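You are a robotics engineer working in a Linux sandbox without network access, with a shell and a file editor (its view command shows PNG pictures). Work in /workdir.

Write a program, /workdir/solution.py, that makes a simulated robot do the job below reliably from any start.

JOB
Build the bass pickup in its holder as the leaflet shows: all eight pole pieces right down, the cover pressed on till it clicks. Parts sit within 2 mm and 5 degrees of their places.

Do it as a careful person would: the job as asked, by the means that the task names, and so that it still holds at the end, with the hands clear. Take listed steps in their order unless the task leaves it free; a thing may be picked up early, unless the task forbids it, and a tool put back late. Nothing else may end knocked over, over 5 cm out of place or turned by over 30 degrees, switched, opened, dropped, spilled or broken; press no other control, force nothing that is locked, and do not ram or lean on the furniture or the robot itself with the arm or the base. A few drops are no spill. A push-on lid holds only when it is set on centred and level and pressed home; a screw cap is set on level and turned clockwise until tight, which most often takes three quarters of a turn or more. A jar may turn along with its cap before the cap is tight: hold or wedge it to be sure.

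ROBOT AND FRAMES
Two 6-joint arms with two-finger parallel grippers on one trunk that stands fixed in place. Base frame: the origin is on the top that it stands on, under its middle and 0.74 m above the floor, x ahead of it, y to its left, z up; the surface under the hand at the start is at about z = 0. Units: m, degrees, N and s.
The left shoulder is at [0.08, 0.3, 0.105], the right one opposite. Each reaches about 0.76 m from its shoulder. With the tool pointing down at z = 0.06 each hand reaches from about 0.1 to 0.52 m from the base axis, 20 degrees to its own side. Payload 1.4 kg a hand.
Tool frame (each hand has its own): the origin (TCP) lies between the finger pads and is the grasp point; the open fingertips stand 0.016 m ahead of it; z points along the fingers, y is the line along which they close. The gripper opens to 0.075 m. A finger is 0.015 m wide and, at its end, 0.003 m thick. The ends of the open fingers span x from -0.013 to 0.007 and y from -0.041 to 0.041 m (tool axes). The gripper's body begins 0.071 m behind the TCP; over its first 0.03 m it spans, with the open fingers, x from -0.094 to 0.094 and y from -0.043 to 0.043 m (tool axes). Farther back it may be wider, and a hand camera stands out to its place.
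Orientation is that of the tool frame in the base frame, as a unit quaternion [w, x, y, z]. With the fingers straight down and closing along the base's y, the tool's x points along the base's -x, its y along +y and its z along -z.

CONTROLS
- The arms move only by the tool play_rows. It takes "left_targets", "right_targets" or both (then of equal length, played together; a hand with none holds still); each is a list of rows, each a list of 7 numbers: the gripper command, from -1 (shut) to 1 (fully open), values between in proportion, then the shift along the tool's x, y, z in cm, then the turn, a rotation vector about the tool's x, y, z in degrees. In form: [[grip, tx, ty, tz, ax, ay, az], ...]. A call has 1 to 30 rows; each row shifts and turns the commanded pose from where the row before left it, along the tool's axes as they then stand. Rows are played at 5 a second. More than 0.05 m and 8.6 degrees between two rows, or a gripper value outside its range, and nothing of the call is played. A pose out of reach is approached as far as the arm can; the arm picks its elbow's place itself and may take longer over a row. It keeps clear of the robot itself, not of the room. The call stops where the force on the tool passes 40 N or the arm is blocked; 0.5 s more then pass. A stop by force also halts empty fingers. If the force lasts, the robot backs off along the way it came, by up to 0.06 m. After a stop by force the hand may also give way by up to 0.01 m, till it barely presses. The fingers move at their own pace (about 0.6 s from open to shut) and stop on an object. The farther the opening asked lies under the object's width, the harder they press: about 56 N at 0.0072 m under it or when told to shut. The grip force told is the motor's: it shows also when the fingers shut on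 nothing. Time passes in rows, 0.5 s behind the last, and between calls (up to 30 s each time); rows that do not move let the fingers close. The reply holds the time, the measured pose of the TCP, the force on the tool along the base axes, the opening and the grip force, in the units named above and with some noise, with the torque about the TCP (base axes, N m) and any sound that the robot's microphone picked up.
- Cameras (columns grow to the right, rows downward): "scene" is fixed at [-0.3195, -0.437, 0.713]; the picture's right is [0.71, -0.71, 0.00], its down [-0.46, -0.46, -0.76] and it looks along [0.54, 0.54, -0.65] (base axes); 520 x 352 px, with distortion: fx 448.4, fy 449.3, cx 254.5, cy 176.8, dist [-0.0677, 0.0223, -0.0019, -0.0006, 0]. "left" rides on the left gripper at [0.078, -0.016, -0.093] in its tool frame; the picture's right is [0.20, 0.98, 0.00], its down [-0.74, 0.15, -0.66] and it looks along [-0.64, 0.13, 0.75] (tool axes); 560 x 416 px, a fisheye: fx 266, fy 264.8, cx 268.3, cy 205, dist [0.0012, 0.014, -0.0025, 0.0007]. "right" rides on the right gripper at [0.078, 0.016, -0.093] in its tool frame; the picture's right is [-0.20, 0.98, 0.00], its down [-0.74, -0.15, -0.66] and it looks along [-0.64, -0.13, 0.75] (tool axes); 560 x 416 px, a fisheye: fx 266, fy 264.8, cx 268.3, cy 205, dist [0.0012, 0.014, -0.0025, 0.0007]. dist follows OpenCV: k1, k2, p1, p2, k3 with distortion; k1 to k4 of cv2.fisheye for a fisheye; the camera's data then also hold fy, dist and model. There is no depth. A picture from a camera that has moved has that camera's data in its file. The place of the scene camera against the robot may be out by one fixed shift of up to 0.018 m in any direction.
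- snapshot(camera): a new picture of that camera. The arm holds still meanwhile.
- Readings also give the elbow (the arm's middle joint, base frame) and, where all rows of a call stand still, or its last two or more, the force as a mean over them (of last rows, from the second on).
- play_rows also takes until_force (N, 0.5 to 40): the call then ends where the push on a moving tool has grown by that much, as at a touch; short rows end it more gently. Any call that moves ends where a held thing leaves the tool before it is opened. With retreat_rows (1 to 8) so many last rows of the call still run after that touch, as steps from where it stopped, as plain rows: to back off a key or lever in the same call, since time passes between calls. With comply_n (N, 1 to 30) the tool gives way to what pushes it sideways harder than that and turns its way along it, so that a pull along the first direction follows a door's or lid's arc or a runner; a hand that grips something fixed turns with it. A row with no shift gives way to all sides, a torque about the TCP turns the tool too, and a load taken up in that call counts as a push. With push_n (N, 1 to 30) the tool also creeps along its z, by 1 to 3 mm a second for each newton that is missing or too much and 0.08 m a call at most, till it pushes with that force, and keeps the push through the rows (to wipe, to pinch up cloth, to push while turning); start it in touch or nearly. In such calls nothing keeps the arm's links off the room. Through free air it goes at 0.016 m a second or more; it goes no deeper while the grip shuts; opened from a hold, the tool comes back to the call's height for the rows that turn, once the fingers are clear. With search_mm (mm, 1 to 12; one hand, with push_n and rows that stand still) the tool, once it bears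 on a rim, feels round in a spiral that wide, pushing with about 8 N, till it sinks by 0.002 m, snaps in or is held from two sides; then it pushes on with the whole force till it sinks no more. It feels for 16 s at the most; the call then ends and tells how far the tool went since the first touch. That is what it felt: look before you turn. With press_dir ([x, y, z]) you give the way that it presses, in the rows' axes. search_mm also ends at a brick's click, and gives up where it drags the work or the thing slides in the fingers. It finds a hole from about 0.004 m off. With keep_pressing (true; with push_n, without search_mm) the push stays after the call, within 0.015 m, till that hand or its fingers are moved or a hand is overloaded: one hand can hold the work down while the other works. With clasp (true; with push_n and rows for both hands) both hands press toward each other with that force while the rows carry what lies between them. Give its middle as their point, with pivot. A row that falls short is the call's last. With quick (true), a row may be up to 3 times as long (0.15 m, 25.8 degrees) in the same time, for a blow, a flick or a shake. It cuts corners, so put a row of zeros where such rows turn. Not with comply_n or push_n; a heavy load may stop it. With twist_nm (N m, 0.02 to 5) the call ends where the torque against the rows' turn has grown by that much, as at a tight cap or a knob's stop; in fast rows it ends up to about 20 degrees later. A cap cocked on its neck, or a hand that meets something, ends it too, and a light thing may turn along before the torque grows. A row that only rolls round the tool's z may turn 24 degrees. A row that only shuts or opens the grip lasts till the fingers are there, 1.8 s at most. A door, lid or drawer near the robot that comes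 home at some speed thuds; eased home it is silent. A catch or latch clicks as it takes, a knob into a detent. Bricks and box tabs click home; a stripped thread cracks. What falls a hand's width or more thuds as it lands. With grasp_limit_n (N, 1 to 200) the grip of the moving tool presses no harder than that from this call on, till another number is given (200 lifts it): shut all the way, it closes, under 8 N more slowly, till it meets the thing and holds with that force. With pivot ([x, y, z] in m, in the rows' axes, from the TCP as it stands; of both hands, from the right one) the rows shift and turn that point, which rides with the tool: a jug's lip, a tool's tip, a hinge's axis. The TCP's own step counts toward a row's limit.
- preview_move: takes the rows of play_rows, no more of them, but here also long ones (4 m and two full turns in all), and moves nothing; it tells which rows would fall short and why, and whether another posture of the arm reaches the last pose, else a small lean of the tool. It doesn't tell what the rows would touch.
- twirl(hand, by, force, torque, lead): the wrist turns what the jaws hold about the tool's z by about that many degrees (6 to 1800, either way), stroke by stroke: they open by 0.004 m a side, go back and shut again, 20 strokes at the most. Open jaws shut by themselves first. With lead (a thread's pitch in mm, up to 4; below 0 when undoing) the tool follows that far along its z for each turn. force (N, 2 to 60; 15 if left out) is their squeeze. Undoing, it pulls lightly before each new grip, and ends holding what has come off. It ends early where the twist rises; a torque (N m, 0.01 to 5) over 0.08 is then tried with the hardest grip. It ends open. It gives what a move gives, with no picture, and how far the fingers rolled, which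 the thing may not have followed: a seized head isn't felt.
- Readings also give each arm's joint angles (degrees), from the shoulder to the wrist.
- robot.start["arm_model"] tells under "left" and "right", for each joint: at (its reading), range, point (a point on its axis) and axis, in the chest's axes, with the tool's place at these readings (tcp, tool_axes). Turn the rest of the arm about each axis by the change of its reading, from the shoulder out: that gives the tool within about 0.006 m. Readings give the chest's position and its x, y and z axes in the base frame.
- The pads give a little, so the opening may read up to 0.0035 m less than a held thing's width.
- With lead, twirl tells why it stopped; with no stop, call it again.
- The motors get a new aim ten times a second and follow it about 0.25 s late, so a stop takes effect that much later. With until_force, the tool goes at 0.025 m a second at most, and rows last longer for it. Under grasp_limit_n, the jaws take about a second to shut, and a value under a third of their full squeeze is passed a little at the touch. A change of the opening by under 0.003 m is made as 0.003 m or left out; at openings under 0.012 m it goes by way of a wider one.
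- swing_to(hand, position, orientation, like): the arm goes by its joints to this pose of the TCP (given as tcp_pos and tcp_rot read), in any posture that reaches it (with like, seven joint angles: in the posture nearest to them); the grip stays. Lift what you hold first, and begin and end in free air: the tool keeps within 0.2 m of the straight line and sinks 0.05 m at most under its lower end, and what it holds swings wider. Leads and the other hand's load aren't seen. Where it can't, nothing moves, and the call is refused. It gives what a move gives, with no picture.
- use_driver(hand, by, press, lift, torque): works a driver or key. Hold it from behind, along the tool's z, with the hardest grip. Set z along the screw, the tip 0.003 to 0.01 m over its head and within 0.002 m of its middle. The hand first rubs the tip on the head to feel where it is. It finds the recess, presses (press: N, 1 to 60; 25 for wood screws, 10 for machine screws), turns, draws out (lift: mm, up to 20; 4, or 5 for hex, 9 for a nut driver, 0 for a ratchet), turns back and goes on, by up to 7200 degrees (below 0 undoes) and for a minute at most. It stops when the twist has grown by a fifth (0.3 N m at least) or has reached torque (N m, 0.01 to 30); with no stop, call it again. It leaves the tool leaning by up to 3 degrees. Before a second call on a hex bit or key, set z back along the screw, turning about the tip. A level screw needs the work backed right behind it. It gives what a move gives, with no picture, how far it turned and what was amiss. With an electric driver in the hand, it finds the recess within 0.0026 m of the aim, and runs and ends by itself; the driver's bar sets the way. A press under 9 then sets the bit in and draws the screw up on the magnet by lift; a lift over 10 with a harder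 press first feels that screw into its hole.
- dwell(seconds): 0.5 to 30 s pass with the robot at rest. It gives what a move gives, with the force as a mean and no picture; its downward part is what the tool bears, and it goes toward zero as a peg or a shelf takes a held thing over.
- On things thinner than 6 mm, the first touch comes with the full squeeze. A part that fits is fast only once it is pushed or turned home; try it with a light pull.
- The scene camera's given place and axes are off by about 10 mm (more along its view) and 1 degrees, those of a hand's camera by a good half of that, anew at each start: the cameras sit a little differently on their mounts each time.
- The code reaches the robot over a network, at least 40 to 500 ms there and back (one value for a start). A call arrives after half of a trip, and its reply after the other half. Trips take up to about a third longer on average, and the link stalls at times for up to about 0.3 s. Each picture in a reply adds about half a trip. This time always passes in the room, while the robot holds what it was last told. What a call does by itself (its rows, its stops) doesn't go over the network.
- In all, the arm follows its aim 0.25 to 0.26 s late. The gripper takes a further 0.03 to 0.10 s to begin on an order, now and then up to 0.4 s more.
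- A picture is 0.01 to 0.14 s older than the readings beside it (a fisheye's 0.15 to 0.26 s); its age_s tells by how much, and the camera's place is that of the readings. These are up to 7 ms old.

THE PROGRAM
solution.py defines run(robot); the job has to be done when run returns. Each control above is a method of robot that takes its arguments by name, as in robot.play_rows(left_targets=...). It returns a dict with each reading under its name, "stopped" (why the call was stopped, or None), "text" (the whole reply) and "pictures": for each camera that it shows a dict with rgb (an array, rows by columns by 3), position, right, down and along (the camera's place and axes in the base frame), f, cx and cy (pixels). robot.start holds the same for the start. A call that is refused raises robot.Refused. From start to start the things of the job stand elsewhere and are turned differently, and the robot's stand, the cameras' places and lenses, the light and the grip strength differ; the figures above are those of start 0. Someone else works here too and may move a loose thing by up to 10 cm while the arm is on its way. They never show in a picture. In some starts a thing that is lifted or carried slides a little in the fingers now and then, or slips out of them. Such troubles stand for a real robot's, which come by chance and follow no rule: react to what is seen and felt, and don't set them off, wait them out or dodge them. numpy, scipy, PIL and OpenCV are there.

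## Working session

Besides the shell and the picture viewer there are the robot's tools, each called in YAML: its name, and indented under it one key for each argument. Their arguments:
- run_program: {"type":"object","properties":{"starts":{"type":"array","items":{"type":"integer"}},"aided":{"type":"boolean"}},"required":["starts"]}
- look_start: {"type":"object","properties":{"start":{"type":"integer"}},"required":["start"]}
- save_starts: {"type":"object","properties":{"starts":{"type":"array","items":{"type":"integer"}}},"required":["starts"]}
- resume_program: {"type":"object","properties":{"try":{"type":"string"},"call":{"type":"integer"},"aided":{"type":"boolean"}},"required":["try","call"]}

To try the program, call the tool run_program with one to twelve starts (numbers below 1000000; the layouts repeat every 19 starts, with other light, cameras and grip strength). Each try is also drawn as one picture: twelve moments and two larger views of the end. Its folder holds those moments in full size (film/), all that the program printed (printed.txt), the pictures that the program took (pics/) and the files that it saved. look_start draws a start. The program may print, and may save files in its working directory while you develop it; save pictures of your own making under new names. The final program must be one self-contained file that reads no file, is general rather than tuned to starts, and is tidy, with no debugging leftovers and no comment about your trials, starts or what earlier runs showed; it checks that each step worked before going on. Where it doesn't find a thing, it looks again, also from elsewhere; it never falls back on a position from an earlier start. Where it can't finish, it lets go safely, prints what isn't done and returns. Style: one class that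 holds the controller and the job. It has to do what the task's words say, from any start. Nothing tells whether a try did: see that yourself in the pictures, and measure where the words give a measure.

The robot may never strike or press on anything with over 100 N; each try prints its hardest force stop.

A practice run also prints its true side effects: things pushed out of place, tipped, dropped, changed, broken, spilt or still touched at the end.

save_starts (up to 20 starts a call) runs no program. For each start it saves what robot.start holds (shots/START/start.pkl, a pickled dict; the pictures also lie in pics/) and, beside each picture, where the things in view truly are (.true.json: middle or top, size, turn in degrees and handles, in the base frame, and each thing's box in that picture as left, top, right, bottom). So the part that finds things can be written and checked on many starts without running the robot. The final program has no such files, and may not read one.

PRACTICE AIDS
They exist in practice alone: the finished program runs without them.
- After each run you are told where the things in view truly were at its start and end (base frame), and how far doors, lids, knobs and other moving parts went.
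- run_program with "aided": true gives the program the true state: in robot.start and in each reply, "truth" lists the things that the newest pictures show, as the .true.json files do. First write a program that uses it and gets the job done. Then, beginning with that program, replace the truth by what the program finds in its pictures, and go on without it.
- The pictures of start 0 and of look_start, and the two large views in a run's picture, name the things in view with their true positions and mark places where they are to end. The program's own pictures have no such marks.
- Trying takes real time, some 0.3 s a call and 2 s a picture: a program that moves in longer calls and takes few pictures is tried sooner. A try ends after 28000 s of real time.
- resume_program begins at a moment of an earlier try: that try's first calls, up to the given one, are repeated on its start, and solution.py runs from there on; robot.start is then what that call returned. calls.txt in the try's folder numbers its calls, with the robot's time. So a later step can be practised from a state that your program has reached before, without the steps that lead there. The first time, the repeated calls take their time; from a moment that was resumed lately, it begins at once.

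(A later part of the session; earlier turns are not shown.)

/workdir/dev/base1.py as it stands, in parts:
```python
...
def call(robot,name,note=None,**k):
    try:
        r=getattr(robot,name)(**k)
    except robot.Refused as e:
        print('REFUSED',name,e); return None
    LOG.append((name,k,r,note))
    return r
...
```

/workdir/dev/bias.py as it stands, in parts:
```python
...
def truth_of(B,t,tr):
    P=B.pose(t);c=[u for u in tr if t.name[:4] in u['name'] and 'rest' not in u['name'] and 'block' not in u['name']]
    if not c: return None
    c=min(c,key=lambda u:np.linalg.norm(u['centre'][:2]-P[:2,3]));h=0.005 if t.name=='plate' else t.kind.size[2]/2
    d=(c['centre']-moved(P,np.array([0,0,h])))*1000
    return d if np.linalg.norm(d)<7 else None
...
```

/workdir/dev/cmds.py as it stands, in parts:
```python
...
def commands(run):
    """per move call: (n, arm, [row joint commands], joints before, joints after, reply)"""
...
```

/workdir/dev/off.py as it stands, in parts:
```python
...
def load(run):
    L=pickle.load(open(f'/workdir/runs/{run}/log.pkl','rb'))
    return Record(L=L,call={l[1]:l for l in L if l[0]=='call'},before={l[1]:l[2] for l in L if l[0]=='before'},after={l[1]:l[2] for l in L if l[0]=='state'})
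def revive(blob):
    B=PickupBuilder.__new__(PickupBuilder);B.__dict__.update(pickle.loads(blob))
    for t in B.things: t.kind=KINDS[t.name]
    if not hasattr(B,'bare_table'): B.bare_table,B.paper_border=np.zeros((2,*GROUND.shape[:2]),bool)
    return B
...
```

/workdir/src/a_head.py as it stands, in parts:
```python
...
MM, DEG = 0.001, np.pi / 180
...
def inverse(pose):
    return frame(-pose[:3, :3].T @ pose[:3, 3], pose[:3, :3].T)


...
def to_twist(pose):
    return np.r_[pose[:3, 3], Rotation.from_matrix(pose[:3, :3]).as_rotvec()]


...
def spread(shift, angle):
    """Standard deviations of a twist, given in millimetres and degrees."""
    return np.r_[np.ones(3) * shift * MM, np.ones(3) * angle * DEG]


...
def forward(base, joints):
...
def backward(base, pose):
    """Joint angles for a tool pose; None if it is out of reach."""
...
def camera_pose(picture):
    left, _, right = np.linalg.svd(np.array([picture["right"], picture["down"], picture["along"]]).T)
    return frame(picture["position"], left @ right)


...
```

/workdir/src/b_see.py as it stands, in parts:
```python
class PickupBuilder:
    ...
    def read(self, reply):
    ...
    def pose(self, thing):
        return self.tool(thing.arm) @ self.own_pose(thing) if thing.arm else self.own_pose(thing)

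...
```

```bash
cd /workdir && cat > dev/trace.py <<'E'
import sys; ARG=sys.argv[1:]; sys.argv=sys.argv[:1]
exec(open('/workdir/dev/cmds.py').read()); exec(open('/workdir/dev/bias.py').read().split('\n',1)[1])
def trace(run,lo,hi):
    R=load(run);C={c.n:c for c in commands(run)};B=None
    for n in range(max([k for k in R.after if k<=lo],default=min(R.after)),hi+1):
        if n not in R.call: break
        r=R.call[n][4]
        if n in R.after: B=revive(R.after[n])
        elif n in C:
            arm=B.arms[C[n].arm=='right'];arm.command=C[n].rows[-1];B.read(r)
        else: continue
        for arm in B.arms:
            if arm.held and n>=lo:
                d=truth_of(B,arm.held,r['truth']);ref=[truth_of(B,u,r['truth']) for u in B.things if u.seat];ref=[x for x in ref if x is not None]
                if d is not None and ref: yield n,R.call[n][2],B,arm,d-np.mean(ref,0),C.get(n)
if __name__=='__main__' and len(ARG)>2:
    for n,name,B,arm,e,c in trace(ARG[0],int(ARG[1]),int(ARG[2])):
        print(n,name[:4],'est',B.pose(arm.held)[:3,3]*1000,'T-E',e,'flank',arm.flank.round(1),'moved',(c.after-c.before)/DEG if c else (arm.joints/DEG).round(),'' if c else arm.load)
E
python3 dev/trace.py 020_start5 294 359
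```

```text
294 snap est [310.45 122.96  65.82] T-E [-0.23  0.41 -0.12] flank [ 0.6  0.6  0.5 -0.8 -1.  -0.7] moved [-29.   3.  18. -30. -20. -59.] [-0.   -2.94 -2.66 -0.17 -0.12  0.  ]
295 play est [309.7  124.91  44.95] T-E [ 0.58  1.4  -0.25] flank [ 0.5  0.4  0.9 -1.  -0.8  0.1] moved [ 0.41 -0.02  4.99 -5.3  -0.1  -0.7 ] 
296 snap est [310.21 125.94  44.57] T-E [0.12 0.4  0.14] flank [ 0.2  0.5  0.8 -1.  -0.9  0.6] moved [-29.   3.  23. -36. -20. -59.] [ 0.   -2.9  -2.63 -0.17 -0.12  0.  ]
297 play est [309.83 123.92  44.95] T-E [ 1.48  1.38 -0.24] flank [ 0.9  0.5  0.9 -1.  -1.   0.7] moved [-0.01  0.01  0.   -0.21 -0.01  0.4 ] 
298 play est [310.61 124.32  44.88] T-E [ 0.72  1.98 -0.18] flank [ 0.7  0.5  0.7 -0.9 -0.9  0.9] moved [ 0.07  0.05 -0.03  0.01 -0.02 -0.5 ] 
299 play est [309.18 124.7   38.65] T-E [0.98 1.7  0.15] flank [ 0.9  1.   0.8 -1.  -0.9  0.9] moved [-0.06  1.27 -0.06  0.08  0.03  0.09] 
300 play est [309.02 124.82  38.09] T-E [1.13 1.99 1.01] flank [ 0.4  1.   1.  -0.9  1.  -0.1] moved [-0.1   0.04  0.09 -0.06  0.19 -0.09] 
301 snap est [310.   125.79  38.39] T-E [0.19 1.   0.71] flank [ 0.   1.   1.  -0.9  1.   0.7] moved [-29.   5.  23. -36. -19. -60.] [-0.   -2.98 -2.6  -0.15 -0.12  0.  ]
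302 play est [310.76 123.49  46.33] T-E [ 0.62  2.14 -0.62] flank [ 0.7  0.2  0.7 -0.9  1.   0.6] moved [ 0.18 -1.59  0.07 -0.14 -0.21 -0.  ] 
303 snap est [311.29 125.12  45.31] T-E [0.12 0.54 0.39] flank [ 0.4  0.1  0.5 -0.8  1.   0.9] moved [-29.   3.  23. -36. -20. -60.] [-0.   -2.9  -2.64 -0.18 -0.12  0.  ]
304 play est [310.27 123.32  45.85] T-E [ 1.1   2.29 -0.14] flank [ 0.9  0.7  0.8 -1.   0.9  0.9] moved [ 0.09  0.01  0.02  0.01 -0.3  -0.1 ] 
305 play est [310.32 123.92  45.63] T-E [ 1.06  2.72 -0.93] flank [ 0.9  0.6  0.6 -0.9  0.9  0.9] moved [-0.01  0.01  0.01  0.01  0.2   0.2 ] 
306 play est [309.01 124.87  38.33] T-E [1.16 1.89 0.38] flank [ 0.8  1.   0.7 -1.   0.9  0.9] moved [ 0.01  1.48 -0.04  0.08  0.   -0.  ] 
307 play est [309.3  125.03  37.99] T-E [0.9  1.74 1.11] flank [ 0.5  1.   1.  -0.9  1.  -0.1] moved [-0.13  0.03  0.04 -0.08  0.18 -0.1 ] 
308 snap est [309.98 125.88  38.  ] T-E [0.26 0.87 1.11] flank [ 0.2  1.   1.  -0.8  1.   0.5] moved [-29.   5.  23. -36. -20. -60.] [ 0.   -2.97 -2.6  -0.15 -0.12  0.  ]
309 play est [310.93 123.72  46.72] T-E [ 0.5   1.86 -1.02] flank [ 0.7  0.4  0.9 -0.9  1.   0.7] moved [ 0.18 -1.65  0.07 -0.08 -0.26 -0.  ] 
310 snap est [311.39 125.23  45.79] T-E [ 0.07  0.38 -0.08] flank [ 0.4  0.5  0.7 -0.9  1.   0.9] moved [-29.   3.  23. -36. -20. -60.] [-0.   -2.89 -2.64 -0.18 -0.12  0.  ]
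311 play est [310.57 123.79  46.07] T-E [ 0.85  2.79 -0.36] flank [ 0.9  0.5  0.9 -1.   0.7  0.5] moved [ 0.06  0.03  0.01 -0.01 -0.12  0.1 ] 
312 play est [309.   124.58  38.23] T-E [ 1.21  2.23 -0.53] flank [ 0.9  1.   0.7 -1.   0.8  0.9] moved [-0.08  1.57 -0.04  0.08  0.11 -0.  ] 
313 play est [309.29 125.21  37.79] T-E [0.93 1.63 0.31] flank [ 0.4  1.   1.  -0.9  1.  -0.1] moved [-0.1   0.02  0.07 -0.06  0.2  -0.09] 
314 snap est [310.08 126.03  37.78] T-E [0.16 0.89 0.32] flank [-0.1  1.   1.  -0.8  1.   0.6] moved [-29.   5.  23. -36. -20. -60.] [-0.   -2.97 -2.6  -0.15 -0.12  0.  ]
315 play est [309.54 123.78  41.55] T-E [ 1.78  3.05 -0.85] flank [-0.3 -1.   0.7 -0.9  1.   0.7] moved [-0.11 -0.8   0.08 -0.12 -0.21 -0.  ] 
316 snap est [310.47 125.49  40.86] T-E [-0.11  1.36 -0.16] flank [-0.6 -1.   0.3 -0.8  1.   0.9] moved [-29.   4.  24. -36. -20. -60.] [-0.   -2.93 -2.62 -0.17 -0.12  0.  ]
317 play est [310.99 123.74  47.45] T-E [ 0.5   2.   -0.74] flank [-0.6 -0.9  0.9 -1.   1.   0.7] moved [ 0.01 -1.19  0.   -0.01 -0.1  -0.  ] 
318 play est [308.92 124.6   38.1 ] T-E [ 1.32  2.3  -0.4 ] flank [-0.6  1.   0.7 -1.   0.9  0.8] moved [-0.12  1.9  -0.02  0.08  0.09  0.1 ] 
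319 play est [309.02 124.36  37.68] T-E [1.24 2.56 0.43] flank [ 0.   1.   1.  -0.9  1.  -0.1] moved [-0.01  0.07  0.01 -0.07  0.19 -0.09] 
320 snap est [309.89 125.71  37.71] T-E [0.39 1.19 0.38] flank [-0.4  1.   1.  -0.8  1.   0.5] moved [-29.   5.  24. -36. -20. -60.] [ 0.   -2.97 -2.6  -0.15 -0.12  0.  ]
321 play est [310.73 123.85  44.11] T-E [ 0.7   1.92 -0.41] flank [-0.7 -0.8  0.9 -0.9  1.   0.6] moved [ 0.04 -1.31  0.08 -0.11 -0.18  0.09] 
322 snap est [311.18 125.22  43.34] T-E [0.28 0.57 0.36] flank [-0.9 -0.8  0.8 -0.9  1.   1. ] moved [-29.   3.  24. -36. -20. -60.] [ 0.   -2.9  -2.63 -0.18 -0.12  0.  ]
323 play est [309.62 122.86  43.47] T-E [0.79 2.88 0.23] flank [-0.5 -0.8  0.8 -0.9  0.9  0.8] moved [ 0.    0.02  0.02 -0.   -0.3  -0.  ] 
324 play est [310.72 124.55  43.39] T-E [0.74 2.26 0.31] flank [-0.8 -0.7  0.7 -0.9  0.9  0.9] moved [-0.   -0.01 -0.01 -0.    0.5  -0.  ] 
325 play est [309.27 124.86  38.42] T-E [ 1.05  3.05 -0.72] flank [-0.6  1.   0.8 -1.   0.8  0.9] moved [-0.11  1.09 -0.06  0.14  0.09  0.01] 
326 play est [309.87 125.36  37.52] T-E [0.45 2.57 0.48] flank [-0.3  1.   1.  -0.8  1.  -0.4] moved [ 0.09  0.13  0.07 -0.15  0.19 -0.01] 
327 snap est [310.41 126.38  37.67] T-E [-0.07  0.54  0.23] flank [-0.8  1.   1.  -0.8  1.   0.7] moved [-29.   5.  24. -36. -19. -60.] [-0.   -2.96 -2.6  -0.15 -0.12  0.  ]
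328 play est [310.47 123.36  44.89] T-E [ 0.93  3.42 -0.18] flank [-0.4 -0.2  0.8 -0.9  1.   0.4] moved [ 0.   -1.52  0.09 -0.1  -0.2   0.  ] 
329 play est [201.36  -3.54  10.83] T-E [ 0.95  3.25 -1.12] flank [-0.5  0.5  0.9 -0.9  0.9  0.8] moved [-31.68   3.07   4.82 -15.67   7.51  31.9 ] 
330 play est [199.63  -0.59   0.44] T-E [0.55 2.57 0.26] flank [-0.6  1.   0.7 -1.   0.8  0.9] moved [-0.12  1.92 -0.02  0.08  0.09  0.  ] 
331 play est [199.32  -0.62   0.3 ] T-E [0.86 2.61 0.4 ] flank [-0.1  1.   1.  -0.9  0.9  0.2] moved [ 0.03  0.01  0.02  0.01  0.02 -0.1 ] 
332 play est [199.94  -0.5    0.83] T-E [ 0.24  2.47 -0.13] flank [-0.8  0.8  0.7 -0.9  0.9  0.8] moved [-0.02 -0.1  -0.01 -0.01 -0.01  0.1 ] 
333 play est [199.83  -0.51   0.82] T-E [ 0.35  2.48 -1.12] flank [-0.8  0.8  0.7 -0.9  0.9  0.8] moved [-0.01 -0.    0.    0.   -0.01  0.  ] 
344 snap est [310.58 124.11  65.22] T-E [-0.33  0.86  0.48] flank [-0.2  0.6  0.4 -0.9 -0.9 -0.1] moved [-36.  11.  10. -22.  -7. -53.] [-0.   -3.43 -2.53 -0.03 -0.04  0.  ]
345 play est [308.95 121.36  43.51] T-E [1.4 3.5 0.2] flank [ 0.4  0.1  0.5 -0.7 -0.8 -1. ] moved [-0.31 -0.2   5.22 -5.88 -0.01 -0.7 ] 
346 play est [310.93 124.63  43.73] T-E [ 0.48  2.35 -0.03] flank [ 0.3  0.5  0.7 -0.9 -0.9 -1. ] moved [ 0.22  0.06 -0.02  0.01  0.81  0.5 ] 
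347 snap est [311.67 126.48  43.72] T-E [-0.27  0.5  -0.02] flank [-0.4  0.8  0.2 -0.9 -0.9 -0.9] moved [-36.  11.  15. -28.  -6. -53.] [-0.   -3.39 -2.51 -0.04 -0.04  0.  ]
348 play est [310.08 122.74  43.56] T-E [1.26 3.15 0.14] flank [-0.2  0.3  0.9 -1.  -1.  -0.9] moved [-0.07 -0.    0.    0.01 -0.68 -0.8 ] 
349 play est [310.07 123.52  43.57] T-E [1.28 3.4  0.13] flank [-0.6  0.7  0.6 -0.9 -0.8 -1. ] moved [-0.11 -0.02  0.05 -0.03  0.29  0.6 ] 
350 play est [309.25 124.16  38.84] T-E [ 1.    2.87 -0.04] flank [-0.7  1.   0.6 -0.9 -1.  -1. ] moved [-0.09  0.94  0.02 -0.01  0.1   0.1 ] 
351 play est [309.84 124.41  36.55] T-E [0.43 2.62 0.35] flank [-0.4  1.   1.  -1.  -1.  -0.4] moved [ 0.09  0.11  0.42 -0.59  0.1   0.  ] 
352 snap est [310.43 126.12  36.72] T-E [-0.12  0.91  0.15] flank [-0.6  1.   1.  -1.  -1.   0.4] moved [-37.  12.  15. -29.  -6. -53.] [-0.   -3.44 -2.47 -0.02 -0.04  0.  ]
353 play est [310.71 124.01  42.81] T-E [ 0.65  1.87 -0.12] flank [-0.6 -0.6  0.7 -0.9 -0.7  0.7] moved [-0.04 -1.4   0.17 -0.12 -0.12 -0.  ] 
354 snap est [311.51 125.51  42.57] T-E [-0.17  0.42  0.13] flank [-0.8 -0.6  0.5 -0.8 -0.9  0.9] moved [-37.  11.  16. -29.  -6. -54.] [-0.   -3.37 -2.51 -0.05 -0.04  0.  ]
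355 play est [309.71 122.97  42.12] T-E [0.56 1.88 0.57] flank [-0.6 -0.8  0.8 -0.9 -0.8  0.5] moved [ 0.02  0.07 -0.01  0.02 -0.49  0.  ] 
356 play est [310.05 123.59  42.15] T-E [0.23 2.28 0.55] flank [-0.8 -0.7  0.7 -0.9 -0.7  0.9] moved [-0.02  0.    0.01  0.01  0.19  0.  ] 
357 play est [310.26 123.86  42.47] T-E [1.05 2.04 0.23] flank [-0.7 -0.5  0.6 -0.9 -1.   1. ] moved [-0.08 -0.07  0.04  0.01  0.21 -0.3 ] 
358 play est [309.4  124.66  37.05] T-E [ 0.78  2.35 -0.36] flank [-0.8  1.   0.7 -0.9 -1.   0.9] moved [-0.04  1.16 -0.01  0.03  0.08  0.01] 
359 play est [309.53 123.8   31.7 ] T-E [0.63 2.01 0.19] flank [-0.2  1.   1.  -1.  -1.  -0.3] moved [ 0.04  0.53  0.61 -1.01 -0.08 -0.  ] 
```

```bash
cd /workdir && cat > tmp/jm.py <<'E'
exec(open('dev/off.py').read())
for run in ('020_start5','020_start3','020_start4','018_start2'):
    R=load(run);acc={}
    for n in sorted(R.before):
        if n not in R.call: continue
        B=revive(R.before[n]);k,r=R.call[n][3:];arm=B.arms[k['camera']=='right'];pic=r['pictures'][arm.name]
        T=camera_pose(pic)@inverse(arm.mount);d=to_twist(inverse(forward(arm.base,arm.joints))@T)/spread(1,1)
        acc.setdefault(arm.name,[]).append(d)
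        if run=='020_start5' and n>270: print(n,arm.name,d,(backward(arm.base,T)-arm.joints)/DEG)
    for a,v in acc.items(): print(run,a,len(v),np.mean(v,0),np.std(v,0))
print({k:v for k,v in pic.items() if k!='rgb'})
E
python3 tmp/jm.py
```

```text
274 left [ 0.35 -0.25  0.27 -0.03  0.04  0.12] [-0.09  0.05  0.02 -0.01  0.03 -0.03]
278 right [-0.23 -0.13 -0.05  0.05  0.06  0.04] [ 0.05  0.03 -0.07  0.01 -0.08 -0.09]
280 right [-0.39  0.25  0.29  0.03  0.03  0.02] [ 0.05  0.13 -0.12  0.02 -0.04 -0.07]
284 left [ 0.78  0.14  0.06 -0.12  0.1   0.14] [ 0.   -0.52  1.08 -0.56  0.15 -0.14]
294 left [ 1.08  0.37  0.07 -0.05  0.09  0.1 ] [ 0.13 -0.02  0.12 -0.05  0.08 -0.24]
296 left [ 0.88  0.38  0.04 -0.12  0.12  0.1 ] [ 0.07 -0.04  0.12 -0.1   0.16 -0.16]
301 left [ 0.81  0.48 -0.1  -0.12  0.08  0.13] [ 0.1  -0.05  0.1  -0.08  0.11 -0.21]
303 left [ 1.03  0.35  0.17 -0.03  0.09  0.03] [ 0.13  0.02  0.09 -0.05  0.07 -0.17]
308 left [ 1.08  0.12  0.39 -0.06  0.09  0.07] [ 0.08 -0.05  0.22 -0.15  0.1  -0.16]
310 left [ 1.01  0.38  0.07 -0.1   0.1   0.06] [ 0.11 -0.04  0.13 -0.1   0.12 -0.16]
314 left [ 0.9   0.61  0.11 -0.1   0.06  0.07] [ 0.13 -0.    0.1  -0.12  0.08 -0.18]
316 left [ 0.96  0.38  0.1  -0.1   0.08  0.07] [ 0.11 -0.04  0.15 -0.11  0.1  -0.17]
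320 left [ 1.19  0.14  0.08 -0.1   0.09  0.03] [ 0.12 -0.09  0.21 -0.11  0.11 -0.14]
322 left [ 1.12  0.68 -0.22 -0.1   0.09  0.14] [ 0.17 -0.03  0.07 -0.03  0.1  -0.31]
327 left [ 1.26  0.46 -0.25 -0.08  0.05  0.1 ] [ 0.2  -0.07  0.12 -0.03  0.05 -0.3 ]
335 left [ 0.76  0.33  0.02 -0.14  0.13  0.14] [-0.   -0.05  0.11 -0.01  0.18 -0.15]
337 left [ 1.    0.41 -0.04 -0.11  0.07  0.1 ] [ 0.06 -0.15  0.21 -0.05  0.13 -0.16]
344 left [ 1.25  0.48 -0.07 -0.08  0.1   0.11] [ 0.15 -0.08  0.13 -0.03  0.13 -0.26]
347 left [ 1.3   0.5  -0.04 -0.08  0.04  0.04] [ 0.19 -0.11  0.16 -0.07  0.07 -0.23]
352 left [ 0.91  0.04  0.18 -0.03  0.08  0.12] [ 0.08 -0.09  0.18 -0.06  0.08 -0.2 ]
354 left [ 1.08  0.63 -0.01 -0.09  0.13  0.12] [ 0.13 -0.03  0.07 -0.03  0.15 -0.25]
369 left [ 1.05  0.55  0.18 -0.08  0.07  0.12] [ 0.15 -0.05  0.14 -0.09  0.08 -0.26]
020_start5 right 6 [-0.36  0.01  0.1   0.02  0.04  0.01] [0.17 0.14 0.12 0.03 0.03 0.03]
020_start5 left 71 [ 0.66  0.16  0.05 -0.06  0.06  0.09] [0.42 0.37 0.15 0.04 0.04 0.04]
020_start3 right 5 [ 0.4   0.3   0.07 -0.04 -0.    0.06] [0.16 0.23 0.19 0.04 0.01 0.03]
020_start3 left 56 [ 0.02 -0.26  0.02 -0.02 -0.01 -0.04] [0.25 0.41 0.14 0.03 0.04 0.04]
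020_start4 right 17 [ 0.35 -0.4   0.37  0.03  0.11  0.02] [0.21 0.17 0.17 0.03 0.04 0.03]
020_start4 left 54 [-0.29  0.21  0.06 -0.02  0.02  0.05] [0.3  0.19 0.18 0.05 0.03 0.04]
018_start2 right 42 [-0.24 -0.35 -0.01  0.06 -0.01 -0.02] [0.3  0.24 0.19 0.04 0.04 0.04]
018_start2 left 22 [-0.05  0.67  0.29 -0.02  0.06  0.05] [0.13 0.35 0.12 0.03 0.04 0.04]
{'position': array([ 0.29, -0.06,  0.16]), 'right': array([-0.97,  0.23,  0.  ]), 'down': array([0.15, 0.64, 0.75]), 'along': array([ 0.17,  0.73, -0.66]), 'f': 266.0, 'cx': 268.3, 'cy': 205.0, 'fy': 264.8, 'dist': array([ 0.  ,  0.01, -0.  ,  0.  ]), 'model': 'fisheye', 'age_s': 0.245}
```

```bash
cd /workdir; ls; ls dev src tmp | head -150; wc -l src/*.py
```

```text
dev
pics
runs
shots
solution.py
src
start0
tmp
dev:
base0.py
base1.py
bias.py
build.py
cmds.py
ctl1.py
ed.py
hooks.py
land.py
log.sh
mont.py
off.py
show.py
trace.py
util.py
vis0.py
vis1.py

src:
a_head.py
b_see.py
c_move.py
d_job.py

tmp:
a.png
a1.py
b.png
ba.pkl
ba1.6.pkl
ba2.2.pkl
c.png
c1.py
c2.py
c3.py
d1.py
d2.py
d3.py
d4.py
e1.py
e1b.py
e_prev.py
f1.py
f2.py
fing.pkl
fr1.py
g1.py
g2.py
g3.py
g4.py
g5.py
h1.py
h2.py
h3.py
h4.py
h5.py
held_018_start2.pkl
held_020_start3.pkl
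held_020_start4.pkl
held_020_start5.pkl
init.pkl
jm.py
k1.py
k2.py
k3.py
k4.py
k5.py
l1.py
l2.py
m0.png
m1.py
m2.py
m9.png
o0
o0.txt
o1
o1.txt
p0.txt
p1.py
p1.txt
p2.py
pl1.py
pl2.py
pl3.py
pl4.py
pl5.py
prev.py
prev2.py
prev3.py
prev4.py
s0.png
s1.py
s2.py
surveyed.pkl
surveyed0.pkl
surveyed1.pkl
sv.pkl
t1.py
t2.py
t3.py
t4.py
t5.py
t5_1.txt
t6.py
te1.py
te2.py
u1.py
u1_0.pkl
u1_1.pkl
u2.pkl
u2.py
u3.py
v1.py
v2.py
v3.py
v4.py
w1.pkl
w1.py
w2.pkl
w2.py
w3.py
w4.py
x1.py
  485 src/a_head.py
  453 src/b_see.py
  294 src/c_move.py
  292 src/d_job.py
 1524 total
```

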